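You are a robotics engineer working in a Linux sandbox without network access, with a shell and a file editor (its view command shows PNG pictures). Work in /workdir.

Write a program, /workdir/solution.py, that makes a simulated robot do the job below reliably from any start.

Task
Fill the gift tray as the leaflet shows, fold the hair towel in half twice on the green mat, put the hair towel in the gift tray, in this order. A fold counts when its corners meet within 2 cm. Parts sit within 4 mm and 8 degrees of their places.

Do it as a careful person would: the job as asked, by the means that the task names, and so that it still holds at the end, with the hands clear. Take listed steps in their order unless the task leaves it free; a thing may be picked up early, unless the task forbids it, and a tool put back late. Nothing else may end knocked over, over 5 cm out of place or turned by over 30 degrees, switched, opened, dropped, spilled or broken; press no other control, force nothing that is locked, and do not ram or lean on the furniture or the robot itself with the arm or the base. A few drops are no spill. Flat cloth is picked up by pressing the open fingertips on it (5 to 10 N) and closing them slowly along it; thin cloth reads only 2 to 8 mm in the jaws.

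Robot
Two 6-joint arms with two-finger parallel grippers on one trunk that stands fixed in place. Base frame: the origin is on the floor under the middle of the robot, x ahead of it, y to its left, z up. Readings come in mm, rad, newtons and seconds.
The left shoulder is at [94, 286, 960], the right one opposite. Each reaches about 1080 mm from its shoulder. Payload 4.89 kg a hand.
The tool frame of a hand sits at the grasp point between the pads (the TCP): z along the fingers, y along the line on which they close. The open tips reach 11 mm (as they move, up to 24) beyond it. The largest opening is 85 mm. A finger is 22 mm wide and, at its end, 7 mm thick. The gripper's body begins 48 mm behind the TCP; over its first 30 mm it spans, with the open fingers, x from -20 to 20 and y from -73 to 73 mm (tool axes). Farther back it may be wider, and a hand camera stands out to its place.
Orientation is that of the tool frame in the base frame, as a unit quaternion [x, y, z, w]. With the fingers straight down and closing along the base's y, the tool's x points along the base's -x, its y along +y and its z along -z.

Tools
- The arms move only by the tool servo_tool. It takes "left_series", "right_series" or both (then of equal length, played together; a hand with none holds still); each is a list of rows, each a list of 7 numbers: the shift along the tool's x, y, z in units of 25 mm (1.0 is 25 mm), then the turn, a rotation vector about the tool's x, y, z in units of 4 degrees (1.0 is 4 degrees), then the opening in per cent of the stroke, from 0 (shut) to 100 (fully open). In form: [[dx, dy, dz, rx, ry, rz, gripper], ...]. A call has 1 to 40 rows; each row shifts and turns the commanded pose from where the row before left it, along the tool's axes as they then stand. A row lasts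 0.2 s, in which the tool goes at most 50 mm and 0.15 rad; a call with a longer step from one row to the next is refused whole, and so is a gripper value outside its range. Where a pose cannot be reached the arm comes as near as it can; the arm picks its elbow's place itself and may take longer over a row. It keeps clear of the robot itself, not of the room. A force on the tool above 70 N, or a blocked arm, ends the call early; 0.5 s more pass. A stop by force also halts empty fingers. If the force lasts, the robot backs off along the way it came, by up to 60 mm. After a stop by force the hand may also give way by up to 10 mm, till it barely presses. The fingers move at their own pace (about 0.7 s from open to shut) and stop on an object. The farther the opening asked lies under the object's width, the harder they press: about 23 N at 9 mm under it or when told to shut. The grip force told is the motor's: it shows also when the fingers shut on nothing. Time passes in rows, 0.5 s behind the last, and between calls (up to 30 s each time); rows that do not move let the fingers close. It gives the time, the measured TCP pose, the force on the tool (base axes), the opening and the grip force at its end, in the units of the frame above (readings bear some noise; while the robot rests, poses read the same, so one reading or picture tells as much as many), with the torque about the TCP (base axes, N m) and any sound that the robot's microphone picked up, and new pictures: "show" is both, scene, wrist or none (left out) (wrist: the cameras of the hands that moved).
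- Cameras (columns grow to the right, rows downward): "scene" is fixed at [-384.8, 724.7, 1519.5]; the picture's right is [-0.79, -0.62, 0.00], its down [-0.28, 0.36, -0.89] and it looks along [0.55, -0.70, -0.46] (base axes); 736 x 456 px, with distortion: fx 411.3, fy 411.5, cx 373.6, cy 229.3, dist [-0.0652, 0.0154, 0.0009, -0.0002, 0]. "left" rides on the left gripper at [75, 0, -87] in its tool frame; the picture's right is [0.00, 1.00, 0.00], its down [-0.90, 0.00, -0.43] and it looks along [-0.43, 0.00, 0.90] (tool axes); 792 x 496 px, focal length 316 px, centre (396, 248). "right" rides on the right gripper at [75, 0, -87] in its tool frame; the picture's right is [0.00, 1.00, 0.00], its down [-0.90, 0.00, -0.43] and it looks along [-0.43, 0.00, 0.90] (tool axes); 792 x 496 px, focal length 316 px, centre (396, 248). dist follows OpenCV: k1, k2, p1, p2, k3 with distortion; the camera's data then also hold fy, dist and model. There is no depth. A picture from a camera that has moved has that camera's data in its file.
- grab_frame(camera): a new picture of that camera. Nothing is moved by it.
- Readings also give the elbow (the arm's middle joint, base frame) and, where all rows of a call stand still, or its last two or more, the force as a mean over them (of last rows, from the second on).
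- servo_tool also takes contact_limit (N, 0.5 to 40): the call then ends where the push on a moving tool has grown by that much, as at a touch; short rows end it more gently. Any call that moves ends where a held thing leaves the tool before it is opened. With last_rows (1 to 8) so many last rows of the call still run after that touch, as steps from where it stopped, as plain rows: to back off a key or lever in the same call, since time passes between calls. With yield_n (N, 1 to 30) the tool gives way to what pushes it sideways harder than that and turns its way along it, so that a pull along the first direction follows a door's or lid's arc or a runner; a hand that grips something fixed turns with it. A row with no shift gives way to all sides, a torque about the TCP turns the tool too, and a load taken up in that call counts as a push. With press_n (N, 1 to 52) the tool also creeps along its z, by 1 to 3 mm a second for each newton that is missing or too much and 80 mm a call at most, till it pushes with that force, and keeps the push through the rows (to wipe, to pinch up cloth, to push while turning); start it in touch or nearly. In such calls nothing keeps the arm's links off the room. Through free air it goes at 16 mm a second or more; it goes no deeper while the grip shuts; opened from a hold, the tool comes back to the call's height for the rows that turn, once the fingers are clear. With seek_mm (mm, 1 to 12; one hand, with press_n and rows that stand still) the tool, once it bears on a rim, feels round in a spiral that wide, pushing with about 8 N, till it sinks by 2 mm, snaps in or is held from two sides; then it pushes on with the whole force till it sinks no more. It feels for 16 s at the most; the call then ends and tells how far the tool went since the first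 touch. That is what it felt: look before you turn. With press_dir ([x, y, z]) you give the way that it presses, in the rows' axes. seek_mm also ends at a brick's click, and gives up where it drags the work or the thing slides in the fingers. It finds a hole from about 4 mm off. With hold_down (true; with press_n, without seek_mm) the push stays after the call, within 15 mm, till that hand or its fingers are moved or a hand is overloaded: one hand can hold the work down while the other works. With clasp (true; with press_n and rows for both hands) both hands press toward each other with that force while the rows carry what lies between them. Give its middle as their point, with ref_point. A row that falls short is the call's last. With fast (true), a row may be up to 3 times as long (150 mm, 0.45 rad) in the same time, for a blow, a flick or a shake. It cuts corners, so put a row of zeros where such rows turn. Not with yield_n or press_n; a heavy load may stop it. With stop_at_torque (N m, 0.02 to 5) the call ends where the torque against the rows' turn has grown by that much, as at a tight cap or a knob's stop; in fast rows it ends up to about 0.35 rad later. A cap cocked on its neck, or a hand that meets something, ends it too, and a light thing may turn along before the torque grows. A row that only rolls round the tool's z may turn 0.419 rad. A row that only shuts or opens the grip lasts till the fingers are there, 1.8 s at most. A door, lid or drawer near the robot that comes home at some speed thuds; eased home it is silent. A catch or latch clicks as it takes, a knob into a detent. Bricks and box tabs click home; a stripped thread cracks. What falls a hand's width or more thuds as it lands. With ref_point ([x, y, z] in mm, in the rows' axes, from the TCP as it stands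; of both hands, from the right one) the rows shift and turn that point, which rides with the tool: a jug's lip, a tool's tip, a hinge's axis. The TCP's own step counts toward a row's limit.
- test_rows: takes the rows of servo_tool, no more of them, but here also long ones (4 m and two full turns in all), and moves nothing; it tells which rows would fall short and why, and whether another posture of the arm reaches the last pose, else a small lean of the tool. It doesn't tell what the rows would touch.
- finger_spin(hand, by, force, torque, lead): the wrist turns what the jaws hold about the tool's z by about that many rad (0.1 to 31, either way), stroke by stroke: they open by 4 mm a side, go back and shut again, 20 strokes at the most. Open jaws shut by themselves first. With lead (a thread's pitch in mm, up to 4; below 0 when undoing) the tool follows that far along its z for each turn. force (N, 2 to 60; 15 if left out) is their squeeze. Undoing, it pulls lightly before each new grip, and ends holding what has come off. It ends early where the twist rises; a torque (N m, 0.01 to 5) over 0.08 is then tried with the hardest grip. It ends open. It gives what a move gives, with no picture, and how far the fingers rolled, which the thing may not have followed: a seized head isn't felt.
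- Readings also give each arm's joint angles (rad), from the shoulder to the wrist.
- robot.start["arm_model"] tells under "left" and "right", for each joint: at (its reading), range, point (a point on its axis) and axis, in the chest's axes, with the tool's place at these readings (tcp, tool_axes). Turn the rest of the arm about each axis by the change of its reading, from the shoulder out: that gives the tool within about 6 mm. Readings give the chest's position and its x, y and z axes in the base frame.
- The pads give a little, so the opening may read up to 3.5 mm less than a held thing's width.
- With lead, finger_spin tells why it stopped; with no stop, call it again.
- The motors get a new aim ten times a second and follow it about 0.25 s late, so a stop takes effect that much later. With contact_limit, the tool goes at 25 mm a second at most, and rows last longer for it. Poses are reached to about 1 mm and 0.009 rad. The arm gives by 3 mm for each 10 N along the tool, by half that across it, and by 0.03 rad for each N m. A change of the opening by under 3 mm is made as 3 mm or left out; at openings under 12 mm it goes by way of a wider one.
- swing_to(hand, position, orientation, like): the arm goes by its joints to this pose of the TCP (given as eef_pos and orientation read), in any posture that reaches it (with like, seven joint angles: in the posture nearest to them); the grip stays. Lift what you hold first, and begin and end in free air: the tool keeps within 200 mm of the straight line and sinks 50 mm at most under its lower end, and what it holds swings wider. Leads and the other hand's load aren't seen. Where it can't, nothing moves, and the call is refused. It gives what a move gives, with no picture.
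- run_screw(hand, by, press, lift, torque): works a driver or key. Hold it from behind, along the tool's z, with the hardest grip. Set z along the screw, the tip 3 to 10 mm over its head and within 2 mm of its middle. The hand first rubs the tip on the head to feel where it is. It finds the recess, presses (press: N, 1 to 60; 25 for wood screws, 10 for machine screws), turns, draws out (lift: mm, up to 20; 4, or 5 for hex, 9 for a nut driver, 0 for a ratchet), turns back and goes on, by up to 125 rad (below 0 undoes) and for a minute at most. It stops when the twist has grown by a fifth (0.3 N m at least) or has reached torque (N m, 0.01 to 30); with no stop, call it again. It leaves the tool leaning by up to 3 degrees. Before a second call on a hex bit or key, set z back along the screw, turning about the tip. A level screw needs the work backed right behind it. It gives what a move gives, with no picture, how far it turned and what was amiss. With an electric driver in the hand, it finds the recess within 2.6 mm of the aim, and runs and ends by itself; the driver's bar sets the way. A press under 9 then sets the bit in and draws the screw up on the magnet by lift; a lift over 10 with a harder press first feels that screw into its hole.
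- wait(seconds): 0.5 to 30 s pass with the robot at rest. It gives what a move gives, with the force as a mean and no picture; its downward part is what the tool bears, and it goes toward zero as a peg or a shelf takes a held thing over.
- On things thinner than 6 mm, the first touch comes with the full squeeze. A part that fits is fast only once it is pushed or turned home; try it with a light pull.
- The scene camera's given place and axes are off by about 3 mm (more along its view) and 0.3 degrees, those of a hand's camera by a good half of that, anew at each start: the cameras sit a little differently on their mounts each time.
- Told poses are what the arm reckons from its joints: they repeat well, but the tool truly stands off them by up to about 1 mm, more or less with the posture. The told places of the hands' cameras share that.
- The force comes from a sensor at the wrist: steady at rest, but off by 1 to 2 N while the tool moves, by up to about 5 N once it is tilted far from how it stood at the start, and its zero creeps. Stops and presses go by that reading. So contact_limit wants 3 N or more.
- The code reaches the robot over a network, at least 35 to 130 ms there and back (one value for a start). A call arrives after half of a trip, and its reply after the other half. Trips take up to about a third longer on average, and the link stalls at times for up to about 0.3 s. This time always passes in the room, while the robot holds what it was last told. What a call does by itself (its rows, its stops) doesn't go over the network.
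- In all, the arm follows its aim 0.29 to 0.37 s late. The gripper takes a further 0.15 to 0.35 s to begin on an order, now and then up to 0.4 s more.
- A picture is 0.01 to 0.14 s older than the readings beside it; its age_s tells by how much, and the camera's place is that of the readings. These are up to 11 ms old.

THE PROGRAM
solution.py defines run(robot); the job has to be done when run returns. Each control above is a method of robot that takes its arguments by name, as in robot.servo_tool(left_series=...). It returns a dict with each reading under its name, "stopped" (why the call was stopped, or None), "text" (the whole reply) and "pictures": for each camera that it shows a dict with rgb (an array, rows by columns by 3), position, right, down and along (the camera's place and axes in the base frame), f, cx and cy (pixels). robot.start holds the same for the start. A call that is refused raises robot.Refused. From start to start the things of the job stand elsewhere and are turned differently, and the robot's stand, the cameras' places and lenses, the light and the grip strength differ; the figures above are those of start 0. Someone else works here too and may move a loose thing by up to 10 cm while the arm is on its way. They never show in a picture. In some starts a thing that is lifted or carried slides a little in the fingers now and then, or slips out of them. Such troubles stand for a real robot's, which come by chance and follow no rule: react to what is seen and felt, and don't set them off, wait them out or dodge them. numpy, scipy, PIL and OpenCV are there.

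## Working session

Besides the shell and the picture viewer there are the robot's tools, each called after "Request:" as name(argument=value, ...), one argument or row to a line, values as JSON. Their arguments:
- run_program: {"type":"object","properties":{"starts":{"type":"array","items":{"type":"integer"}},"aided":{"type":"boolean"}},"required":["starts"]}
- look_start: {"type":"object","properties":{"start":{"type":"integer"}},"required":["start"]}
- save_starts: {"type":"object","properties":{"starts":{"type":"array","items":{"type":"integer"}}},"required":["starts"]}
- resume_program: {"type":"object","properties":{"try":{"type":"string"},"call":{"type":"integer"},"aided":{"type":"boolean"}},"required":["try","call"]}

Start 0 reads:
time: 0.0
left_eef_pos: [598.7, 419.0, 1069.0]
left_orientation: [0.002, 1.0, 0.0, 0.0]
left_wrist_force: [0.0, 0.0, 0.0]
left_wrist_torque: [0.0, 0.0, 0.0]
left_opening: 85.2
left_finger_force: 0.1
left_joint angles: [-0.25, 0.086, 0.0, 1.67, 1.758, 1.571, -0.251]
left_elbow: [96.9, 421.9, 1382.9]
right_eef_pos: [543.2, -137.5, 1051.2]
right_orientation: [-0.001, 1.0, 0.001, 0.0]
right_wrist_force: [0.0, 0.0, 0.0]
right_wrist_torque: [0.0, 0.0, 0.0]
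right_opening: 85.2
right_finger_force: 0.1
right_joint angles: [0.286, 0.145, 0.0, 1.651, 1.796, 1.569, 0.284]
right_elbow: [116.0, -396.0, 1381.1]
chest position: [-0.0, -0.1, 959.9]
chest axes: [[1.0, -0.0004, 0.0], [0.0004, 1.0, 0.0], [0.0, 0.0, 1.0]]
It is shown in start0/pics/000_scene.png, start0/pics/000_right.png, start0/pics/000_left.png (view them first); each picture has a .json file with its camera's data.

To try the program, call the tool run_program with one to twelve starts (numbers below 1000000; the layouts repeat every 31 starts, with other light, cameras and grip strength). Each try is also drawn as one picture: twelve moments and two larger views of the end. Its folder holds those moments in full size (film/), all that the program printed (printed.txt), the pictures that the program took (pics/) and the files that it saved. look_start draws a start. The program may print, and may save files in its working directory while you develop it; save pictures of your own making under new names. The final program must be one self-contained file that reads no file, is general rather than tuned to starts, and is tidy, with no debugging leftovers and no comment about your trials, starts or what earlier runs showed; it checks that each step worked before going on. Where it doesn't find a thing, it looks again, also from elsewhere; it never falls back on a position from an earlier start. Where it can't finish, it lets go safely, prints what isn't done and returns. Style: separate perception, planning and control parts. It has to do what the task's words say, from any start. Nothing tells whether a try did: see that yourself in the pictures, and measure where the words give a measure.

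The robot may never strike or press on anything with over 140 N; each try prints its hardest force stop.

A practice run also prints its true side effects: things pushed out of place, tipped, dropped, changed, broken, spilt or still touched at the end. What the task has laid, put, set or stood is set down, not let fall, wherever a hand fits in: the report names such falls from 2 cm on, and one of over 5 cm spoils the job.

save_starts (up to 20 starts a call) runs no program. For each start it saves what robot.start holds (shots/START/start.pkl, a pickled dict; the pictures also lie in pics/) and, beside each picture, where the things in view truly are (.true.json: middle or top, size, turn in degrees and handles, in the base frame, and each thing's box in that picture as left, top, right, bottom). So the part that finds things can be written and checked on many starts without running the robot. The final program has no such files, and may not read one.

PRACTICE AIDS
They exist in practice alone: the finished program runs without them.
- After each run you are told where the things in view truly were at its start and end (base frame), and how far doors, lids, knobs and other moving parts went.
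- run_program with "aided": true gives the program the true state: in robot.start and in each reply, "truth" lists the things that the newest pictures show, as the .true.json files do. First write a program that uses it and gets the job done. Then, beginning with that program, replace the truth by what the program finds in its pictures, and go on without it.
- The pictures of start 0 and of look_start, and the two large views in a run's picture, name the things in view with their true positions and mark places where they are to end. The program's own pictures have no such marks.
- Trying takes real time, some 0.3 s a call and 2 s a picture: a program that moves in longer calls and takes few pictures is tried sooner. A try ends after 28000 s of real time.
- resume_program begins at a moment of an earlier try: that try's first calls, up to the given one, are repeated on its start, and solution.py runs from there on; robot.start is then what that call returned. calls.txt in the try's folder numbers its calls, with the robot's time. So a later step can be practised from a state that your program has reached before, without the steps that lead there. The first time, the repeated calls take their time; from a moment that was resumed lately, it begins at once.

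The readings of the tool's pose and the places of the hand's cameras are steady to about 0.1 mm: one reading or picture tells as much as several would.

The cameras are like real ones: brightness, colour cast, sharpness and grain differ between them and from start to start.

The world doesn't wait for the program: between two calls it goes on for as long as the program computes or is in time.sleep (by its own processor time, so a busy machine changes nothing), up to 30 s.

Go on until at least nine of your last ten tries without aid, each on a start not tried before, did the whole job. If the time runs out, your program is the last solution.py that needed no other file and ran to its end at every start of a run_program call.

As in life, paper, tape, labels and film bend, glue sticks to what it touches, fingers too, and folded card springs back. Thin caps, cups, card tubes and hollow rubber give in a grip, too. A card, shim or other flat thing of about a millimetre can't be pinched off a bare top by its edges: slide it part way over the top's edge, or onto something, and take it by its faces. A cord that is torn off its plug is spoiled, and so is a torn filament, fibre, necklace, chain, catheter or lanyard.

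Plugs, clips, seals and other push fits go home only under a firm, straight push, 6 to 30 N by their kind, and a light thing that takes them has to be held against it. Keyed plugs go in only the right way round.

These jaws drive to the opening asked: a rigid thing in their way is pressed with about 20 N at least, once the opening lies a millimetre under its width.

```bash
cd /workdir; ls -laR . | head -50; cat start0/pics/*.json; nproc; free -g; python3 -c "import cv2, scipy, numpy, sys; print(cv2.__version__, scipy.__version__, numpy.__version__, sys.version)"
```

```text
.:
total 16
drwxr-xr-x  4 agent agent 4096 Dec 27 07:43 .
drwxr-xr-x 22 root  root  4096 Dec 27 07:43 ..
drwxr-xr-x  2 agent agent 4096 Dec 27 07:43 pics
drwxr-xr-x  3 agent agent 4096 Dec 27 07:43 start0

./pics:
total 8
drwxr-xr-x 2 agent agent 4096 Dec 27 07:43 .
drwxr-xr-x 4 agent agent 4096 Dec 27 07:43 ..

./start0:
total 12
drwxr-xr-x 3 agent agent 4096 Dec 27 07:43 .
drwxr-xr-x 4 agent agent 4096 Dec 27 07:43 ..
drwxr-xr-x 2 agent agent 4096 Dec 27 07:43 pics

./start0/pics:
total 1360
drwxr-xr-x 2 agent agent   4096 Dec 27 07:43 .
drwxr-xr-x 3 agent agent   4096 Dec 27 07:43 ..
-rw-r--r-- 1 agent agent    190 Jan  1  1970 000_left.json
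-rw-r--r-- 1 agent agent 482994 Jan  1  1970 000_left.png
-rw-r--r-- 1 agent agent    194 Jan  1  1970 000_right.json
-rw-r--r-- 1 agent agent 439595 Jan  1  1970 000_right.png
-rw-r--r-- 1 agent agent    276 Jan  1  1970 000_scene.json
-rw-r--r-- 1 agent agent 444558 Jan  1  1970 000_scene.png
{"position": [524.8, 419.1, 1155.1], "right": [0.0023, 1.0, 0.0], "down": [0.9022, -0.0021, 0.4314], "along": [0.4313, -0.001, -0.9022], "f": 315.8, "cx": 396.0, "cy": 248.0, "age_s": 0.015}{"position": [468.2, -137.4, 1137.4], "right": [-0.0023, 1.0, 0.0013], "down": [0.9022, 0.0016, 0.4313], "along": [0.4313, 0.0021, -0.9022], "f": 315.8, "cx": 396.0, "cy": 248.0, "age_s": 0.018}{"position": [-384.8, 724.7, 1519.5], "right": [-0.7882, -0.6154, 0.0], "down": [-0.2815, 0.3605, -0.8893], "along": [0.5472, -0.701, -0.4574], "f": 411.3, "cx": 373.6, "cy": 229.3, "fy": 411.5, "dist": [-0.0652, 0.0154, 0.0009, -0.0002, 0], "model": "radial", "age_s": 0.099}2
               total        used        free      shared  buff/cache   available
Mem:               3           0           3           0           0           3
Swap:              0           0           0
4.12.0 1.16.1 2.3.5 3.13.15 (main, Aug  5 2026, 12:25:43) [GCC 15.3.0]
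```

View /workdir/start0/pics/000_scene.png

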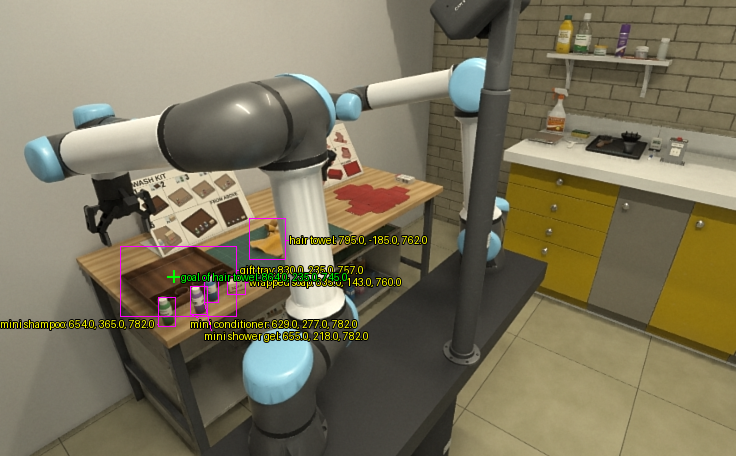

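View /workdir/start0/pics/000_right.png

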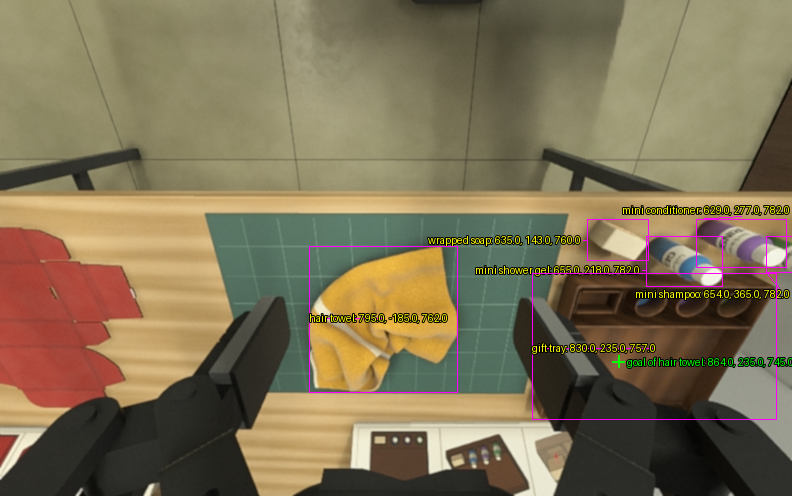

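View /workdir/start0/pics/000_left.png

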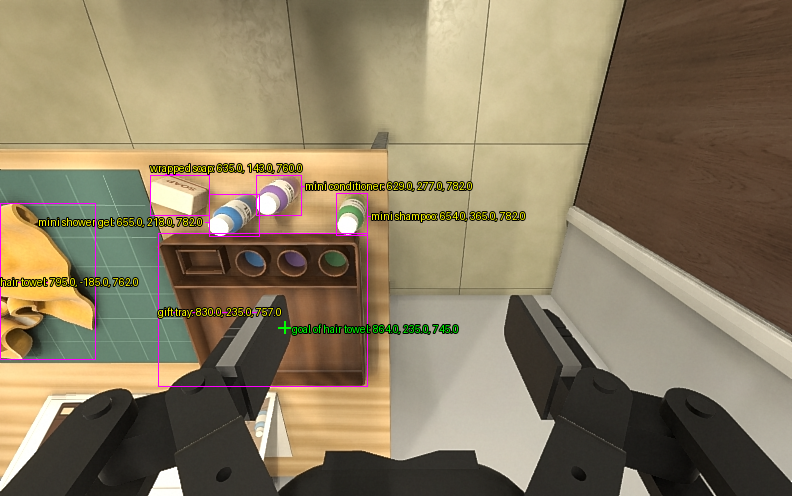

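Request:
save_starts(
  starts=[0,1,2,3,4,5,6,7,8,9,10,11,12,13,14,15,16,17,18,19],
)

```text
shots/0: start.pkl, pics/000_scene.true.json, pics/000_right.true.json, pics/000_left.true.json
shots/1: start.pkl, pics/000_scene.true.json, pics/000_right.true.json, pics/000_left.true.json
shots/2: start.pkl, pics/000_scene.true.json, pics/000_right.true.json, pics/000_left.true.json
shots/3: start.pkl, pics/000_scene.true.json, pics/000_right.true.json, pics/000_left.true.json
shots/4: start.pkl, pics/000_scene.true.json, pics/000_right.true.json, pics/000_left.true.json
shots/5: start.pkl, pics/000_scene.true.json, pics/000_right.true.json, pics/000_left.true.json
shots/6: start.pkl, pics/000_scene.true.json, pics/000_right.true.json, pics/000_left.true.json
shots/7: start.pkl, pics/000_scene.true.json, pics/000_right.true.json, pics/000_left.true.json
shots/8: start.pkl, pics/000_scene.true.json, pics/000_right.true.json, pics/000_left.true.json
shots/9: start.pkl, pics/000_scene.true.json, pics/000_right.true.json, pics/000_left.true.json
shots/10: start.pkl, pics/000_scene.true.json, pics/000_right.true.json, pics/000_left.true.json
shots/11: start.pkl, pics/000_scene.true.json, pics/000_right.true.json, pics/000_left.true.json
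shots/12: start.pkl, pics/000_scene.true.json, pics/000_right.true.json, pics/000_left.true.json
shots/13: start.pkl, pics/000_scene.true.json, pics/000_right.true.json, pics/000_left.true.json
shots/14: start.pkl, pics/000_scene.true.json, pics/000_right.true.json, pics/000_left.true.json
shots/15: start.pkl, pics/000_scene.true.json, pics/000_right.true.json, pics/000_left.true.json
shots/16: start.pkl, pics/000_scene.true.json, pics/000_right.true.json, pics/000_left.true.json
shots/17: start.pkl, pics/000_scene.true.json, pics/000_right.true.json, pics/000_left.true.json
shots/18: start.pkl, pics/000_scene.true.json, pics/000_right.true.json, pics/000_left.true.json
shots/19: start.pkl, pics/000_scene.true.json, pics/000_right.true.json, pics/000_left.true.json
```

Request:
look_start(
  start=1,
)

```text
time: 0.0
left_eef_pos: [595.8, 254.8, 1039.4]
left_orientation: [0.001, 1.0, 0.0, 0.0]
left_wrist_force: [0.0, 0.0, 0.0]
left_wrist_torque: [0.0, 0.0, 0.0]
left_opening: 85.2
left_finger_force: 0.1
left_joint angles: [0.058, 0.154, 0.0, 1.672, 1.826, 1.571, 0.056]
left_elbow: [125.0, 409.0, 1380.0]
right_eef_pos: [684.0, -275.8, 1027.0]
right_orientation: [0.001, 1.0, 0.0, 0.001]
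right_wrist_force: [0.0, 0.0, 0.0]
right_wrist_torque: [0.0, 0.0, 0.0]
right_opening: 85.2
right_finger_force: 0.0
right_joint angles: [0.017, 0.347, 0.0, 1.456, 1.805, 1.571, 0.017]
right_elbow: [204.8, -411.0, 1360.0]
chest position: [0.1, -0.1, 959.9]
chest axes: [[1.0, -0.0004, 0.0], [0.0004, 1.0, 0.0], [0.0, 0.0, 1.0]]
pictures: runs/002_start1/pics/000_scene.png, runs/002_start1/pics/000_right.png, runs/002_start1/pics/000_left.png
```

```bash
cd /workdir; ls -R shots/0; cat shots/0/pics/*.true.json; python3 -c "
import pickle
s=pickle.load(open('shots/0/start.pkl','rb'))
for k,v in s.items():
    if k=='pictures':
        for c,p in v.items(): print(c,{a:(b if a!='rgb' else b.shape) for a,b in p.items()})
    else: print(k,repr(v))
"
```

```text
shots/0:
pics
start.pkl

shots/0/pics:
000_left.json
000_left.png
000_left.true.json
000_right.json
000_right.png
000_right.true.json
000_scene.json
000_scene.png
000_scene.true.json
{"time_s": 0.0, "things": [{"name": "mini shampoo", "centre": [654.0, 365.0, 782.0], "size": [32.0, 32.0, 84.0], "yaw": 115.0, "tilt": 0, "foot_top_z": [740.0, 824.0], "box": [336, 193, 367, 235]}, {"name": "mini conditioner", "centre": [629.0, 277.0, 782.0], "size": [32.0, 32.0, 84.0], "yaw": 74.0, "tilt": 0, "foot_top_z": [740.0, 824.0], "box": [256, 175, 301, 215]}, {"name": "mini shower gel", "centre": [655.0, 218.0, 782.0], "size": [32.0, 32.0, 84.0], "yaw": -85.0, "tilt": 0, "foot_top_z": [740.0, 824.0], "box": [209, 194, 259, 236]}, {"name": "wrapped soap", "centre": [635.0, 143.0, 760.0], "size": [28.0, 50.0, 40.0], "yaw": 158.0, "tilt": 0, "foot_top_z": [740.0, 780.0], "box": [150, 175, 209, 215]}, {"name": "hair towel", "centre": [795.0, -185.0, 762.0], "corners": [[744.0, -259.0, 760.0], [919.0, -281.0, 749.0], [865.0, -75.0, 745.0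], [650.0, -82.0, 756.0]], "top_z": 810.0, "own_corners": [[793.0, -189.0, 746.0], [919.0, -281.0, 749.0], [865.0, -75.0, 745.0], [678.0, -76.0, 745.0]], "lies_open": 0.38, "box": [0, 203, 95, 359]}, {"name": "green mat", "top": [775.0, -155.0, 742.0], "size": [480.0, 336.0], "yaw": -90.0}, {"name": "gift tray", "top": [864.0, 235.0, 745.0], "size": [190.0, 258.0], "yaw": 180.0}, {"name": "gift tray", "centre": [830.0, 235.0, 757.0], "size": [268.0, 268.0, 35.0], "yaw": 180.0, "tilt": 0, "foot_top_z": [740.0, 775.0], "box": [158, 233, 367, 386]}]}{"time_s": 0.0, "things": [{"name": "mini shampoo", "centre": [654.0, 365.0, 782.0], "size": [32.0, 32.0, 84.0], "yaw": 115.0, "tilt": 0, "foot_top_z": [740.0, 824.0], "box": [766, 236, 792, 272]}, {"name": "mini conditioner", "centre": [629.0, 277.0, 782.0], "size": [32.0, 32.0, 84.0], "yaw": 74.0, "tilt": 0, "foot_top_z": [740.0, 824.0], "box": [696, 219, 786, 267]}, {"name": "mini shower gel", "centre": [655.0, 218.0, 782.0], "size": [32.0, 32.0, 84.0], "yaw": -85.0, "tilt": 0, "foot_top_z": [740.0, 824.0], "box": [646, 236, 722, 286]}, {"name": "wrapped soap", "centre": [635.0, 143.0, 760.0], "size": [28.0, 50.0, 40.0], "yaw": 158.0, "tilt": 0, "foot_top_z": [740.0, 780.0], "box": [587, 219, 648, 260]}, {"name": "hair towel", "centre": [795.0, -185.0, 762.0], "corners": [[744.0, -259.0, 760.0], [919.0, -281.0, 749.0], [865.0, -75.0, 745.0], [650.0, -82.0, 756.0]], "top_z": 810.0, "own_corners": [[793.0, -189.0, 746.0], [919.0, -281.0, 749.0], [865.0, -75.0, 745.0], [678.0, -76.0, 745.0]], "lies_open": 0.38, "box": [309, 246, 457, 392]}, {"name": "green mat", "top": [775.0, -155.0, 742.0], "size": [480.0, 336.0], "yaw": -90.0}, {"name": "gift tray", "top": [864.0, 235.0, 745.0], "size": [190.0, 258.0], "yaw": 180.0}, {"name":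 "gift tray", "centre": [830.0, 235.0, 757.0], "size": [268.0, 268.0, 35.0], "yaw": 180.0, "tilt": 0, "foot_top_z": [740.0, 775.0], "box": [532, 273, 776, 419]}]}{"time_s": 0.0, "things": [{"name": "mini shampoo", "centre": [654.0, 365.0, 782.0], "size": [32.0, 32.0, 84.0], "yaw": 115.0, "tilt": 0, "foot_top_z": [740.0, 824.0], "box": [158, 297, 175, 326]}, {"name": "mini conditioner", "centre": [629.0, 277.0, 782.0], "size": [32.0, 32.0, 84.0], "yaw": 74.0, "tilt": 0, "foot_top_z": [740.0, 824.0], "box": [190, 286, 207, 314]}, {"name": "mini shower gel", "centre": [655.0, 218.0, 782.0], "size": [32.0, 32.0, 84.0], "yaw": -85.0, "tilt": 0, "foot_top_z": [740.0, 824.0], "box": [204, 275, 218, 302]}, {"name": "wrapped soap", "centre": [635.0, 143.0, 760.0], "size": [28.0, 50.0, 40.0], "yaw": 158.0, "tilt": 0, "foot_top_z": [740.0, 780.0], "box": [227, 276, 245, 294]}, {"name": "hair towel", "centre": [795.0, -185.0, 762.0], "corners": [[744.0, -259.0, 760.0], [919.0, -281.0, 749.0], [865.0, -75.0, 745.0], [650.0, -82.0, 756.0]], "top_z": 810.0, "own_corners": [[793.0, -189.0, 746.0], [919.0, -281.0, 749.0], [865.0, -75.0, 745.0], [678.0, -76.0, 745.0]], "lies_open": 0.38, "box": [249, 218, 285, 259]}, {"name": "green mat", "top": [775.0, -155.0, 742.0], "size": [480.0, 336.0], "yaw": -90.0}, {"name": "gift tray", "top": [864.0, 235.0, 745.0], "size": [190.0, 258.0], "yaw": 180.0}, {"name": "gift tray", "centre": [830.0, 235.0, 757.0], "size": [268.0, 268.0, 35.0], "yaw": 180.0, "tilt": 0, "foot_top_z": [740.0, 775.0], "box": [120, 246, 236, 316]}]}stopped None
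text 'time: 0.0\nleft_eef_pos: [598.7, 419.0, 1069.0]\nleft_orientation: [0.002, 1.0, 0.0, 0.0]\nleft_wrist_force: [0.0, 0.0, 0.0]\nleft_wrist_torque: [0.0, 0.0, 0.0]\nleft_opening: 85.2\nleft_finger_force: 0.1\nleft_joint angles: [-0.25, 0.086, 0.0, 1.67, 1.758, 1.571, -0.251]\nleft_elbow: [96.9, 421.9, 1382.9]\nright_eef_pos: [543.2, -137.5, 1051.2]\nright_orientation: [-0.001, 1.0, 0.001, 0.0]\nright_wrist_force: [0.0, 0.0, 0.0]\nright_wrist_torque: [0.0, 0.0, 0.0]\nright_opening: 85.2\nright_finger_force: 0.1\nright_joint angles: [0.286, 0.145, 0.0, 1.651, 1.796, 1.569, 0.284]\nright_elbow: [116.0, -396.0, 1381.1]\nchest position: [-0.0, -0.1, 959.9]\nchest axes: [[1.0, -0.0004, 0.0], [0.0004, 1.0, 0.0], [0.0, 0.0, 1.0]]'
time 0.0
left_eef_pos [598.7, 419.0, 1069.0]
left_orientation [0.002, 1.0, 0.0, 0.0]
left_wrist_force [0.0, 0.0, 0.0]
left_wrist_torque [0.0, 0.0, 0.0]
left_opening 85.2
left_finger_force 0.1
left_joint angles [-0.25, 0.086, 0.0, 1.67, 1.758, 1.571, -0.251]
left_elbow [96.9, 421.9, 1382.9]
right_eef_pos [543.2, -137.5, 1051.2]
right_orientation [-0.001, 1.0, 0.001, 0.0]
right_wrist_force [0.0, 0.0, 0.0]
right_wrist_torque [0.0, 0.0, 0.0]
right_opening 85.2
right_finger_force 0.1
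right_joint angles [0.286, 0.145, 0.0, 1.651, 1.796, 1.569, 0.284]
right_elbow [116.0, -396.0, 1381.1]
chest position [-0.0, -0.1, 959.9]
chest axes [[1.0, -0.0004, 0.0], [0.0004, 1.0, 0.0], [0.0, 0.0, 1.0]]
scene {'position': array([-384.8,  724.7, 1519.5]), 'right': array([-0.7882, -0.6154,  0.    ]), 'down': array([-0.2815,  0.3605, -0.8893]), 'along': array([ 0.5472, -0.701 , -0.4574]), 'f': 411.3, 'cx': 373.6, 'cy': 229.3, 'fy': 411.5, 'dist': array([-0.0652,  0.0154,  0.0009, -0.0002,  0.    ]), 'model': 'radial', 'age_s': 0.099, 'rgb': (456, 736, 3)}
right {'position': array([ 468.2, -137.4, 1137.4]), 'right': array([-0.0023,  1.    ,  0.0013]), 'down': array([0.9022, 0.0016, 0.4313]), 'along': array([ 0.4313,  0.0021, -0.9022]), 'f': 315.8, 'cx': 396.0, 'cy': 248.0, 'age_s': 0.018, 'rgb': (496, 792, 3)}
left {'position': array([ 524.8,  419.1, 1155.1]), 'right': array([0.0023, 1.    , 0.    ]), 'down': array([ 0.9022, -0.0021,  0.4314]), 'along': array([ 0.4313, -0.001 , -0.9022]), 'f': 315.8, 'cx': 396.0, 'cy': 248.0, 'age_s': 0.015, 'rgb': (496, 792, 3)}
arm_model {'left': {'at': [-0.24958, 0.08587, 0.0, 1.67115, 1.75702, 1.57149, -0.25203], 'range': [[-2.96706, 2.96706], [-1.65806, 1.95477], [0.0, 0.0], [0.03491, 2.86234], [-1.15192, 4.76475], [-2.96706, 2.96706], [-3.05433, 3.05433]], 'point': [[60.0, 420.0, 0.0], [94.1, 286.3, 0.0], [94.1, 286.3, 0.0], [97.1, 422.2, 423.4], [470.3, 517.4, 350.9], [501.7, 394.3, 350.9], [598.6, 419.1, 250.9]], 'axis': [[0.0, 0.0, -1.0], [-0.2471, 0.969, 0.0], [0.0, 0.0, 0.0], [-0.2471, 0.969, 0.0], [0.2471, -0.969, 0.0], [0.969, 0.2471, 0.0001], [0.0, -0.0008, 1.0]], 'slides': [False, False, False, False, False, False, False], 'tcp': [598.6, 419.2, 108.8], 'tool_axes': [[-1.0, 0.0023, 0.0001], [0.0023, 1.0, 0.0008], [0.0, 0.0008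, -1.0]]}, 'right': {'at': [0.28693, 0.14416, 0.0, 1.65161, 1.79647, 1.56905, 0.28519], 'range': [[-2.96706, 2.96706], [-1.65806, 1.95477], [0.0, 0.0], [0.03491, 2.86234], [-1.15192, 4.76475], [-2.96706, 2.96706], [-3.05433, 3.05433]], 'point': [[60.0, -420.0, 0.0], [20.9, -287.6, 0.0], [20.9, -287.6, 0.0], [116.6, -396.0, 420.6], [483.1, -287.8, 333.1], [447.1, -166.0, 333.1], [543.0, -137.5, 233.1]], 'axis': [[0.0, 0.0, 1.0], [-0.2831, 0.9591, 0.0], [0.0, 0.0, 0.0], [-0.2831, 0.9591, 0.0], [0.2831, -0.9591, 0.0], [-0.9591, -0.2831, -0.0005], [0.0, 0.0018, -1.0]], 'slides': [False, False, False, False, False, False, False], 'tcp': [543.0, -137.3, 91.1], 'tool_axes': [[-1.0, -0.0018, 0.0], [-0.0018, 1.0, 0.0018], [0.0, 0.0018, -1.0]]}}
```

View /workdir/runs/002_start1/pics/000_scene.png

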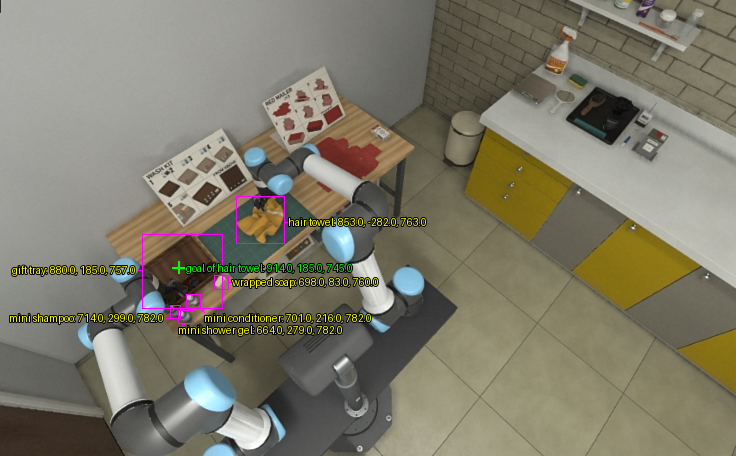

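Request:
save_starts(
  starts=[20,21,22,23,24,25,26,27,28,29,30,31,32,33,34,35,36,37,38,39],
)

```text
shots/20: start.pkl, pics/000_scene.true.json, pics/000_right.true.json, pics/000_left.true.json
shots/21: start.pkl, pics/000_scene.true.json, pics/000_right.true.json, pics/000_left.true.json
shots/22: start.pkl, pics/000_scene.true.json, pics/000_right.true.json, pics/000_left.true.json
shots/23: start.pkl, pics/000_scene.true.json, pics/000_right.true.json, pics/000_left.true.json
shots/24: start.pkl, pics/000_scene.true.json, pics/000_right.true.json, pics/000_left.true.json
shots/25: start.pkl, pics/000_scene.true.json, pics/000_right.true.json, pics/000_left.true.json
shots/26: start.pkl, pics/000_scene.true.json, pics/000_right.true.json, pics/000_left.true.json
shots/27: start.pkl, pics/000_scene.true.json, pics/000_right.true.json, pics/000_left.true.json
shots/28: start.pkl, pics/000_scene.true.json, pics/000_right.true.json, pics/000_left.true.json
shots/29: start.pkl, pics/000_scene.true.json, pics/000_right.true.json, pics/000_left.true.json
shots/30: start.pkl, pics/000_scene.true.json, pics/000_right.true.json, pics/000_left.true.json
shots/31: start.pkl, pics/000_scene.true.json, pics/000_right.true.json, pics/000_left.true.json
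shots/32: start.pkl, pics/000_scene.true.json, pics/000_right.true.json, pics/000_left.true.json
shots/33: start.pkl, pics/000_scene.true.json, pics/000_right.true.json, pics/000_left.true.json
shots/34: start.pkl, pics/000_scene.true.json, pics/000_right.true.json, pics/000_left.true.json
shots/35: start.pkl, pics/000_scene.true.json, pics/000_right.true.json, pics/000_left.true.json
shots/36: start.pkl, pics/000_scene.true.json, pics/000_right.true.json, pics/000_left.true.json
shots/37: start.pkl, pics/000_scene.true.json, pics/000_right.true.json, pics/000_left.true.json
shots/38: start.pkl, pics/000_scene.true.json, pics/000_right.true.json, pics/000_left.true.json
shots/39: start.pkl, pics/000_scene.true.json, pics/000_right.true.json, pics/000_left.true.json
```

```bash
cd /workdir; mkdir -p dev view; cat > dev/summ.py <<'E'
import json,pickle,glob,sys
import numpy as np
for i in range(40):
    T={}
    for c in ['scene','left','right']:
        for t in json.load(open(f'shots/{i}/pics/000_{c}.true.json'))['things']:
            k=t['name']+('_top' if 'top' in t else '')
            T[k]=t
    s=pickle.load(open(f'shots/{i}/start.pkl','rb'))
    print(i,'L',s['left_eef_pos'],'R',s['right_eef_pos'], 'cam', s['pictures']['scene']['position'], s['pictures']['left']['f'], s['pictures']['right']['f'])
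    for k,t in T.items():
        if k=='hair towel': print('   ',k,t['centre'],t['top_z'],t['own_corners'],t['lies_open'])
        else: print('   ',k,t.get('centre',t.get('top')),t['size'],t['yaw'])
E
python3 dev/summ.py | head -120
```

```text
0 L [598.7, 419.0, 1069.0] R [543.2, -137.5, 1051.2] cam [-384.8  724.7 1519.5] 315.8 315.8
    mini shampoo [654.0, 365.0, 782.0] [32.0, 32.0, 84.0] 115.0
    mini conditioner [629.0, 277.0, 782.0] [32.0, 32.0, 84.0] 74.0
    mini shower gel [655.0, 218.0, 782.0] [32.0, 32.0, 84.0] -85.0
    wrapped soap [635.0, 143.0, 760.0] [28.0, 50.0, 40.0] 158.0
    hair towel [795.0, -185.0, 762.0] 810.0 [[793.0, -189.0, 746.0], [919.0, -281.0, 749.0], [865.0, -75.0, 745.0], [678.0, -76.0, 745.0]] 0.38
    green mat_top [775.0, -155.0, 742.0] [480.0, 336.0] -90.0
    gift tray_top [864.0, 235.0, 745.0] [190.0, 258.0] 180.0
    gift tray [830.0, 235.0, 757.0] [268.0, 268.0, 35.0] 180.0
1 L [595.8, 254.8, 1039.4] R [684.0, -275.8, 1027.0] cam [-235.    60.7 2294.2] 315.8 315.8
    mini shampoo [714.0, 299.0, 782.0] [32.0, 32.0, 84.0] 91.0
    mini conditioner [701.0, 216.0, 782.0] [32.0, 32.0, 84.0] -80.0
    mini shower gel [664.0, 279.0, 782.0] [32.0, 32.0, 84.0] -3.0
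    wrapped soap [698.0, 83.0, 760.0] [28.0, 50.0, 40.0] -158.0
    hair towel [853.0, -282.0, 763.0] 809.0 [[838.0, -298.0, 745.0], [966.0, -384.0, 747.0], [918.0, -146.0, 745.0], [731.0, -173.0, 745.0]] 0.34
    green mat_top [825.0, -205.0, 742.0] [480.0, 336.0] -90.0
    gift tray_top [914.0, 185.0, 745.0] [190.0, 258.0] 180.0
    gift tray [880.0, 185.0, 757.0] [268.0, 268.0, 35.0] 180.0
2 L [627.6, 307.0, 979.3] R [537.7, -158.3, 989.4] cam [ -64.2  289.  2270.9] 315.8 315.8
    mini shampoo [630.0, 361.0, 782.0] [32.0, 32.0, 84.0] -142.0
    mini conditioner [635.0, 300.0, 782.0] [32.0, 32.0, 84.0] -169.0
    mini shower gel [625.0, 244.0, 782.0] [32.0, 32.0, 84.0] -73.0
    wrapped soap [638.0, 155.0, 760.0] [28.0, 50.0, 40.0] -114.0
    hair towel [793.0, -235.0, 763.0] 810.0 [[779.0, -250.0, 745.0], [921.0, -317.0, 747.0], [836.0, -110.0, 745.0], [665.0, -132.0, 745.0]] 0.35
    green mat_top [775.0, -155.0, 742.0] [480.0, 336.0] -90.0
    gift tray_top [864.0, 235.0, 745.0] [190.0, 258.0] 180.0
    gift tray [830.0, 235.0, 757.0] [268.0, 268.0, 35.0] 180.0
3 L [541.0, 444.5, 1061.4] R [543.7, -136.1, 1004.1] cam [  105.2 -1812.2  2317.4] 315.8 315.8
    mini shampoo [336.0, 19.0, 782.0] [32.0, 32.0, 84.0] -123.0
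    mini conditioner [392.0, 36.0, 782.0] [32.0, 32.0, 84.0] -1.0
    mini shower gel [477.0, 52.0, 782.0] [32.0, 32.0, 84.0] 20.0
    wrapped soap [572.0, 35.0, 760.0] [28.0, 50.0, 40.0] -25.0
    hair towel [873.0, 176.0, 766.0] 814.0 [[882.0, 167.0, 745.0], [936.0, 310.0, 752.0], [815.0, 239.0, 781.0], [762.0, 43.0, 745.0]] 0.3
    gift tray_top [465.0, 264.0, 745.0] [190.0, 258.0] -90.0
    gift leaflet [732.0, 515.0, 873.0] [420.0, 193.0, 265.0] 11.0
    gift tray [465.0, 230.0, 757.0] [268.0, 268.0, 35.0] -90.0
4 L [559.4, 342.7, 1007.1] R [551.5, -98.2, 1087.2] cam [ 252.1  981.6 1211.3] 315.8 315.8
    mini shampoo [682.0, 402.0, 782.0] [32.0, 32.0, 84.0] -88.0
    mini conditioner [671.0, 353.0, 782.0] [32.0, 32.0, 84.0] -94.0
    mini shower gel [681.0, 245.0, 782.0] [32.0, 32.0, 84.0] 113.0
    wrapped soap [677.0, 161.0, 760.0] [28.0, 50.0, 40.0] 7.0
    hair towel [836.0, -169.0, 763.0] 814.0 [[842.0, -165.0, 745.0], [967.0, -215.0, 746.0], [857.0, -20.0, 745.0], [692.0, -77.0, 745.0]] 0.31
    green mat_top [825.0, -105.0, 742.0] [480.0, 336.0] -90.0
    gift tray_top [914.0, 285.0, 745.0] [190.0, 258.0] 180.0
    gift tray [880.0, 285.0, 757.0] [268.0, 268.0, 35.0] 180.0
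5 L [541.4, 406.9, 982.5] R [552.8, -92.6, 1043.5] cam [  52.2 1086.8 2107.8] 315.8 315.8
    mini shampoo [683.0, 524.0, 782.0] [32.0, 32.0, 84.0] 173.0
    mini conditioner [700.0, 468.0, 782.0] [32.0, 32.0, 84.0] -31.0
    mini shower gel [664.0, 380.0, 782.0] [32.0, 32.0, 84.0] 32.0
    wrapped soap [685.0, 305.0, 760.0] [28.0, 50.0, 40.0] 170.0
    hair towel [816.0, -5.0, 765.0] 814.0 [[794.0, -12.0, 745.0], [906.0, -113.0, 746.0], [900.0, 16.0, 763.0], [745.0, 146.0, 745.0]] 0.3
    green mat_top [825.0, -5.0, 742.0] [480.0, 336.0] -90.0
    gift tray_top [914.0, 385.0, 745.0] [190.0, 258.0] 180.0
    gift tray [880.0, 385.0, 757.0] [268.0, 268.0, 35.0] 180.0
6 L [548.5, 255.0, 1071.2] R [591.6, -183.5, 1058.4] cam [ 297.1  911.3 2161.4] 315.8 315.8
    mini shampoo [645.0, 328.0, 782.0] [32.0, 32.0, 84.0] -176.0
    mini conditioner [611.0, 272.0, 782.0] [32.0, 32.0, 84.0] 113.0
    mini shower gel [623.0, 182.0, 782.0] [32.0, 32.0, 84.0] -104.0
    wrapped soap [641.0, 119.0, 760.0] [28.0, 50.0, 40.0] -143.0
    hair towel [792.0, -267.0, 762.0] 808.0 [[781.0, -276.0, 745.0], [879.0, -386.0, 747.0], [898.0, -163.0, 745.0], [674.0, -134.0, 745.0]] 0.36
    green mat_top [775.0, -155.0, 742.0] [480.0, 336.0] -90.0
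    gift tray_top [864.0, 235.0, 745.0] [190.0, 258.0] 180.0
    gift tray [830.0, 235.0, 757.0] [268.0, 268.0, 35.0] 180.0
7 L [592.9, 391.0, 1012.1] R [612.4, -133.2, 1023.9] cam [-253.4  108.  2346. ] 315.8 315.8
    mini shampoo [641.0, 371.0, 782.0] [32.0, 32.0, 84.0] 15.0
    mini conditioner [663.0, 248.0, 782.0] [32.0, 32.0, 84.0] -16.0
    mini shower gel [609.0, 265.0, 782.0] [32.0, 32.0, 84.0] 96.0
    wrapped soap [654.0, 171.0, 760.0] [28.0, 50.0, 40.0] -172.0
    hair towel [796.0, -159.0, 763.0] 811.0 [[783.0, -176.0, 745.0], [933.0, -222.0, 747.0], [820.0, -27.0, 745.0], [663.0, -72.0, 745.0]] 0.34
    green mat_top [775.0, -105.0, 742.0] [480.0, 336.0] -90.0
    gift tray_top [864.0, 285.0, 745.0] [190.0, 258.0] 180.0
    gift tray [830.0, 285.0, 757.0] [268.0, 268.0, 35.0] 180.0
8 L [576.5, 564.5, 1030.3] R [559.9, -21.8, 1006.3] cam [-287.7  967.3 1358.5] 315.8 315.8
    mini shampoo [627.0, 491.0, 782.0] [32.0, 32.0, 84.0] 58.0
    mini conditioner [642.0, 435.0, 782.0] [32.0, 32.0, 84.0] -89.0
    mini shower gel [639.0, 373.0, 782.0] [32.0, 32.0, 84.0] 26.0
    wrapped soap [631.0, 276.0, 760.0] [28.0, 50.0, 40.0] 180.0
    hair towel [748.0, -105.0, 763.0] 814.0 [[747.0, -111.0, 745.0], [853.0, -208.0, 749.0], [841.0, 0.0, 745.0], [638.0, 42.0, 745.0]] 0.35
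    green mat_top [775.0, -5.0, 742.0] [480.0, 336.0] -90.0
    gift tray_top [864.0, 385.0, 745.0] [190.0, 258.0] 180.0
    gift tray [830.0, 385.0, 757.0] [268.0, 268.0, 35.0] 180.0
9 L [500.6, 362.3, 1014.8] R [557.7, -61.4, 1052.3] cam [ 373.   407.3 2338.8] 315.8 315.8
    mini shampoo [624.0, 458.0, 782.0] [32.0, 32.0, 84.0] 112.0
    mini conditioner [636.0, 375.0, 782.0] [32.0, 32.0, 84.0] 97.0
    mini shower gel [652.0, 308.0, 782.0] [32.0, 32.0, 84.0] -173.0
    wrapped soap [624.0, 241.0, 760.0] [28.0, 50.0, 40.0] 2.0
    hair towel [753.0, -51.0, 764.0] 810.0 [[742.0, -62.0, 745.0], [849.0, -164.0, 747.0], [834.0, 73.0, 745.0], [660.0, 89.0, 745.0]] 0.33
    green mat_top [775.0, -55.0, 742.0] [480.0, 336.0] -90.0
    gift tray_top [864.0, 335.0, 745.0] [190.0, 258.0] 180.0
    gift tray [830.0, 335.0, 757.0] [268.0, 268.0, 35.0] 180.0
10 L [604.3, 297.9, 1002.6] R [636.0, -206.6, 1024.2] cam [ -68.7  342.3 2213.1] 315.8 315.8
    mini shampoo [649.0, 354.0, 782.0] [32.0, 32.0, 84.0] -78.0
    mini conditioner [657.0, 298.0, 782.0] [32.0, 32.0, 84.0] 72.0
    mini shower gel [633.0, 230.0, 782.0] [32.0, 32.0, 84.0] -155.0
    wrapped soap [623.0, 145.0, 760.0] [28.0, 50.0, 40.0] -171.0
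    hair towel [760.0, -244.0, 763.0] 811.0 [[747.0, -257.0, 745.0], [842.0, -363.0, 747.0], [862.0, -151.0, 745.0], [669.0, -84.0, 745.0]] 0.35
    green mat_top [775.0, -155.0, 742.0] [480.0, 336.0] -90.0
    gift tray_top [864.0, 235.0, 745.0] [190.0, 258.0] 180.0
    gift tray [830.0, 235.0, 757.0] [268.0, 268.0, 35.0] 180.0
11 L [613.1, 354.8, 1077.8] R [623.7, -258.3, 1057.2] cam [-117.   815.9 1313.3] 315.8 315.8
    mini shampoo [698.0, 336.0, 782.0] [32.0, 32.0, 84.0] -28.0
    mini conditioner [687.0, 228.0, 782.0] [32.0, 32.0, 84.0] 70.0
    mini shower gel [695.0, 152.0, 782.0] [32.0, 32.0, 84.0] 89.0
    wrapped soap [685.0, 61.0, 760.0] [28.0, 50.0, 40.0] -78.0
    hair towel [859.0, -228.0, 764.0] 814.0 [[844.0, -238.0, 745.0], [966.0, -328.0, 746.0], [947.0, -169.0, 745.0], [737.0, -91.0, 745.0]] 0.33
    green mat_top [825.0, -205.0, 742.0] [480.0, 336.0] -90.0
    gift tray_top [914.0, 185.0, 745.0] [190.0, 258.0] 180.0
12 L [487.3, 390.7, 1072.1] R [622.3, -108.2, 1054.2] cam [ 182.4  773.5 1951. ] 315.8 315.8
    mini shampoo [705.0, 499.0, 782.0] [32.0, 32.0, 84.0] -69.0
    mini conditioner [710.0, 390.0, 782.0] [32.0, 32.0, 84.0] -80.0
    mini shower gel [679.0, 323.0, 782.0] [32.0, 32.0, 84.0] -113.0
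    wrapped soap [671.0, 247.0, 760.0] [28.0, 50.0, 40.0] -171.0
    hair towel [844.0, -89.0, 763.0] 818.0 [[835.0, -90.0, 745.0], [939.0, -189.0, 748.0], [944.0, -9.0, 745.0], [753.0, 67.0, 745.0]] 0.32
    green mat_top [825.0, -55.0, 742.0] [480.0, 336.0] -90.0
    gift tray_top [914.0, 335.0, 745.0] [190.0, 258.0] 180.0
13 L [596.6, 294.1, 1021.8] R [604.5, -132.3, 1027.2] cam [ -59.1  429.  2120.4] 315.8 315.8
    mini shampoo [633.0, 337.0, 782.0] [32.0, 32.0, 84.0] -117.0
    mini conditioner [656.0, 268.0, 782.0] [32.0, 32.0, 84.0] -96.0
    mini shower gel [636.0, 195.0, 782.0] [32.0, 32.0, 84.0] -97.0
    wrapped soap [638.0, 137.0, 760.0] [28.0, 50.0, 40.0] 109.0Traceback (most recent call last):
  File "/workdir/dev/summ.py", line 13, in <module>
    else: print('   ',k,t.get('centre',t.get('top')),t['size'],t['yaw'])
                                                     ~^^^^^^^^
KeyError: 'size'
```

```bash
cd /workdir; cat > dev/summ.py <<'E'
import json,pickle,glob,sys
import numpy as np
for i in range(40):
    T={}
    for c in ['scene','left','right']:
        for t in json.load(open(f'shots/{i}/pics/000_{c}.true.json'))['things']:
            k=t['name']+('_top' if 'top' in t else '')
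            T[k]=t
    s=pickle.load(open(f'shots/{i}/start.pkl','rb'))
    def g(k):
        t=T.get(k)
        if not t: return '-'
        c=t.get('centre',t.get('top'))
        return f"({c[0]:.0f},{c[1]:.0f},{t.get('yaw',0):.0f})"
    print(i,'tray',g('gift tray'),'mat',g('green mat_top'),'tw',g('hair towel'),'sh',g('mini shampoo'),'co',g('mini conditioner'),'ge',g('mini shower gel'),'so',g('wrapped soap'),[k for k in T if k not in('gift tray','green mat_top','hair towel','mini shampoo','mini conditioner','mini shower gel','wrapped soap','gift tray_top')], np.round(s['left_eef_pos']).astype(int),np.round(s['right_eef_pos']).astype(int))
E
python3 dev/summ.py
cat > dev/mont.py <<'E'
import sys,cv2,numpy as np
def mont(files,out,cols,scale=1.0,labels=None):
    ims=[cv2.imread(f) if isinstance(f,str) else f for f in files]
    h=max(i.shape[0] for i in ims);w=max(i.shape[1] for i in ims)
    w2,h2=int(w*scale),int(h*scale)
    rows=(len(ims)+cols-1)//cols
    M=np.zeros((rows*h2,cols*w2,3),np.uint8)
    for k,i in enumerate(ims):
        j=cv2.resize(i,None,fx=scale,fy=scale,interpolation=cv2.INTER_AREA if scale<1 else cv2.INTER_CUBIC)[:h2,:w2]
        j=j.copy()
        if labels: cv2.putText(j,str(labels[k]),(4,16),0,0.55,(0,0,0),3);cv2.putText(j,str(labels[k]),(4,16),0,0.55,(255,255,255),1)
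        r,c=divmod(k,cols);M[r*h2:r*h2+j.shape[0],c*w2:c*w2+j.shape[1]]=j
    cv2.imwrite(out,M)
if __name__=='__main__':
    out,cols,scale=sys.argv[1],int(sys.argv[2]),float(sys.argv[3])
    fs=sys.argv[4:]
    mont(fs,out,cols,scale,[f.replace('/pics/','/').replace('.png','')[-28:] for f in fs])
E
python3 dev/mont.py view/a.png 4 0.6 $(for i in $(seq 0 15); do echo shots/$i/pics/000_scene.png; done)
python3 dev/mont.py view/b.png 4 0.6 $(for i in $(seq 16 31); do echo shots/$i/pics/000_scene.png; done)
```

```text
0 tray (830,235,180) mat (775,-155,-90) tw (795,-185,0) sh (654,365,115) co (629,277,74) ge (655,218,-85) so (635,143,158) [] [ 599  419 1069] [ 543 -138 1051]
1 tray (880,185,180) mat (825,-205,-90) tw (853,-282,0) sh (714,299,91) co (701,216,-80) ge (664,279,-3) so (698,83,-158) [] [ 596  255 1039] [ 684 -276 1027]
2 tray (830,235,180) mat (775,-155,-90) tw (793,-235,0) sh (630,361,-142) co (635,300,-169) ge (625,244,-73) so (638,155,-114) [] [628 307 979] [ 538 -158  989]
3 tray (465,230,-90) mat - tw (873,176,0) sh (336,19,-123) co (392,36,-1) ge (477,52,20) so (572,35,-25) ['gift leaflet'] [ 541  444 1061] [ 544 -136 1004]
4 tray (880,285,180) mat (825,-105,-90) tw (836,-169,0) sh (682,402,-88) co (671,353,-94) ge (681,245,113) so (677,161,7) [] [ 559  343 1007] [ 552  -98 1087]
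5 tray (880,385,180) mat (825,-5,-90) tw (816,-5,0) sh (683,524,173) co (700,468,-31) ge (664,380,32) so (685,305,170) [] [541 407 982] [ 553  -93 1044]
6 tray (830,235,180) mat (775,-155,-90) tw (792,-267,0) sh (645,328,-176) co (611,272,113) ge (623,182,-104) so (641,119,-143) [] [ 548  255 1071] [ 592 -184 1058]
7 tray (830,285,180) mat (775,-105,-90) tw (796,-159,0) sh (641,371,15) co (663,248,-16) ge (609,265,96) so (654,171,-172) [] [ 593  391 1012] [ 612 -133 1024]
8 tray (830,385,180) mat (775,-5,-90) tw (748,-105,0) sh (627,491,58) co (642,435,-89) ge (639,373,26) so (631,276,180) [] [ 576  564 1030] [ 560  -22 1006]
9 tray (830,335,180) mat (775,-55,-90) tw (753,-51,0) sh (624,458,112) co (636,375,97) ge (652,308,-173) so (624,241,2) [] [ 501  362 1015] [ 558  -61 1052]
10 tray (830,235,180) mat (775,-155,-90) tw (760,-244,0) sh (649,354,-78) co (657,298,72) ge (633,230,-155) so (623,145,-171) [] [ 604  298 1003] [ 636 -207 1024]
11 tray - mat (825,-205,-90) tw (859,-228,0) sh (698,336,-28) co (687,228,70) ge (695,152,89) so (685,61,-78) [] [ 613  355 1078] [ 624 -258 1057]
12 tray - mat (825,-55,-90) tw (844,-89,0) sh (705,499,-69) co (710,390,-80) ge (679,323,-113) so (671,247,-171) [] [ 487  391 1072] [ 622 -108 1054]
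13 tray (830,235,180) mat (775,-155,-90) tw (802,-267,0) sh (633,337,-117) co (656,268,-96) ge (636,195,-97) so (638,137,109) [] [ 597  294 1022] [ 604 -132 1027]
14 tray - mat (775,45,-90) tw (780,-55,0) sh (626,560,121) co (663,484,-95) ge (635,400,-89) so (633,334,175) [] [ 488  449 1059] [ 561   -5 1012]
15 tray (830,335,180) mat (775,-55,-90) tw (777,-60,0) sh (636,460,-11) co (651,383,-28) ge (662,324,-98) so (647,232,-175) [] [ 546  470 1007] [ 560  -40 1020]
16 tray (830,285,180) mat (775,-105,-90) tw (817,-228,0) sh (643,389,-105) co (633,328,-96) ge (642,251,-89) so (619,179,-176) ['red mailer left inner wall', 'red mailer left wall top'] [ 582  314 1061] [ 679 -196 1026]
17 tray (465,130,-90) mat (855,75,0) tw (955,61,0) sh (328,-40,164) co (441,-79,117) ge (508,-54,59) so (574,-64,-1) ['gift leaflet'] [691 354 986] [ 605 -171 1055]
18 tray (465,130,-90) mat (855,75,0) tw (905,54,0) sh (330,-89,41) co (432,-75,-3) ge (497,-56,-2) so (561,-56,-17) ['gift leaflet'] [ 640  321 1042] [ 622 -308 1012]
19 tray - mat (775,-55,-90) tw (773,-60,0) sh (611,472,-113) co (650,383,-91) ge (648,324,-73) so (630,243,-146) [] [ 525  483 1057] [ 548 -118 1084]
20 tray (562,46,-135) mat (799,-269,-45) tw (829,-282,0) sh (406,-67,59) co (504,-160,-127) ge (465,-96,-148) so (433,-138,39) ['gift leaflet'] [ 559   40 1058] [ 556 -394 1009]
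21 tray (830,335,180) mat (775,-55,-90) tw (763,-97,0) sh (632,440,-85) co (652,382,-136) ge (645,319,-56) so (632,252,-47) [] [ 552  367 1016] [ 614 -143 1054]
22 tray - mat (775,-5,-90) tw (754,-107,0) sh (636,536,-72) co (629,442,45) ge (649,336,-92) so (642,264,20) [] [ 498  355 1082] [ 557  -65 1005]
23 tray (880,385,180) mat (825,-5,-90) tw (821,-123,0) sh (688,517,179) co (662,434,167) ge (691,375,-84) so (690,302,-146) [] [ 618  521 1058] [552 -99 996]
24 tray (465,130,-90) mat (855,75,0) tw (949,51,0) sh (320,-67,47) co (429,-54,-29) ge (505,-71,-100) so (563,-78,-4) ['gift leaflet'] [625 360 997] [ 615 -190  995]
25 tray (830,385,180) mat (775,-5,-90) tw (775,-118,0) sh (641,507,-40) co (641,434,-93) ge (651,379,-33) so (636,291,-66) [] [ 599  473 1032] [ 556  -67 1071]
26 tray - mat (825,-5,-90) tw (846,-87,0) sh (706,497,98) co (673,441,179) ge (709,376,44) so (687,274,-74) [] [ 537  445 1086] [637 -41 994]
27 tray (830,235,180) mat (775,-155,-90) tw (780,-262,0) sh (649,377,-126) co (650,318,177) ge (635,217,-80) so (632,141,-168) [] [ 582  403 1070] [ 632 -211 1010]
28 tray - mat (825,95,-90) tw (825,-13,0) sh (688,602,-22) co (694,546,-84) ge (698,449,-9) so (680,381,-148) [] [ 458  515 1056] [561   0 999]
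29 tray (830,235,180) mat (775,-155,-90) tw (794,-205,0) sh (631,353,-150) co (627,290,-92) ge (634,220,81) so (623,154,173) [] [ 538  370 1026] [ 612 -202 1062]
30 tray (880,385,180) mat (825,-5,-90) tw (801,-122,0) sh (688,510,57) co (675,330,-175) ge (696,400,-72) so (703,275,88) [] [ 634  433 1058] [ 559  -37 1070]
31 tray (830,235,180) mat (775,-155,-90) tw (795,-185,0) sh (654,365,115) co (629,277,74) ge (655,218,-85) so (635,143,158) [] [ 655  341 1031] [ 528 -190 1011]
32 tray (880,185,180) mat (825,-205,-90) tw (853,-282,0) sh (714,299,91) co (701,216,-80) ge (664,279,-3) so (698,83,-158) [] [606 262 989] [ 537 -161 1011]
33 tray (830,235,180) mat (775,-155,-90) tw (793,-235,0) sh (630,361,-142) co (635,300,-169) ge (625,244,-73) so (638,155,-114) [] [ 657  423 1025] [ 651 -186 1062]
34 tray (465,230,-90) mat - tw (873,176,0) sh (336,19,-123) co (392,36,-1) ge (477,52,20) so (572,35,-25) ['gift leaflet'] [ 555  461 1019] [ 646 -190 1072]
35 tray (880,285,180) mat (825,-105,-90) tw (836,-169,0) sh (682,402,-88) co (671,353,-94) ge (681,245,113) so (677,161,7) [] [ 616  329 1008] [ 555  -79 1004]
36 tray (880,385,180) mat (825,-5,-90) tw (816,-5,0) sh (683,524,173) co (700,468,-31) ge (664,380,32) so (685,305,170) ['red mailer left inner wall'] [ 642  474 1080] [ 616  -90 1006]
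37 tray (830,235,180) mat (775,-155,-90) tw (792,-267,0) sh (645,328,-176) co (611,272,113) ge (623,182,-104) so (641,119,-143) [] [ 626  348 1015] [ 585 -135 1051]
38 tray (830,285,180) mat (775,-105,-90) tw (796,-159,0) sh (641,371,15) co (663,248,-16) ge (609,265,96) so (654,171,-172) [] [512 312 980] [ 542 -142 1005]
39 tray (830,385,180) mat (775,-5,-90) tw (748,-106,0) sh (627,491,58) co (642,435,-89) ge (639,373,26) so (631,275,180) [] [ 546  495 1023] [ 602  -60 1038]
```

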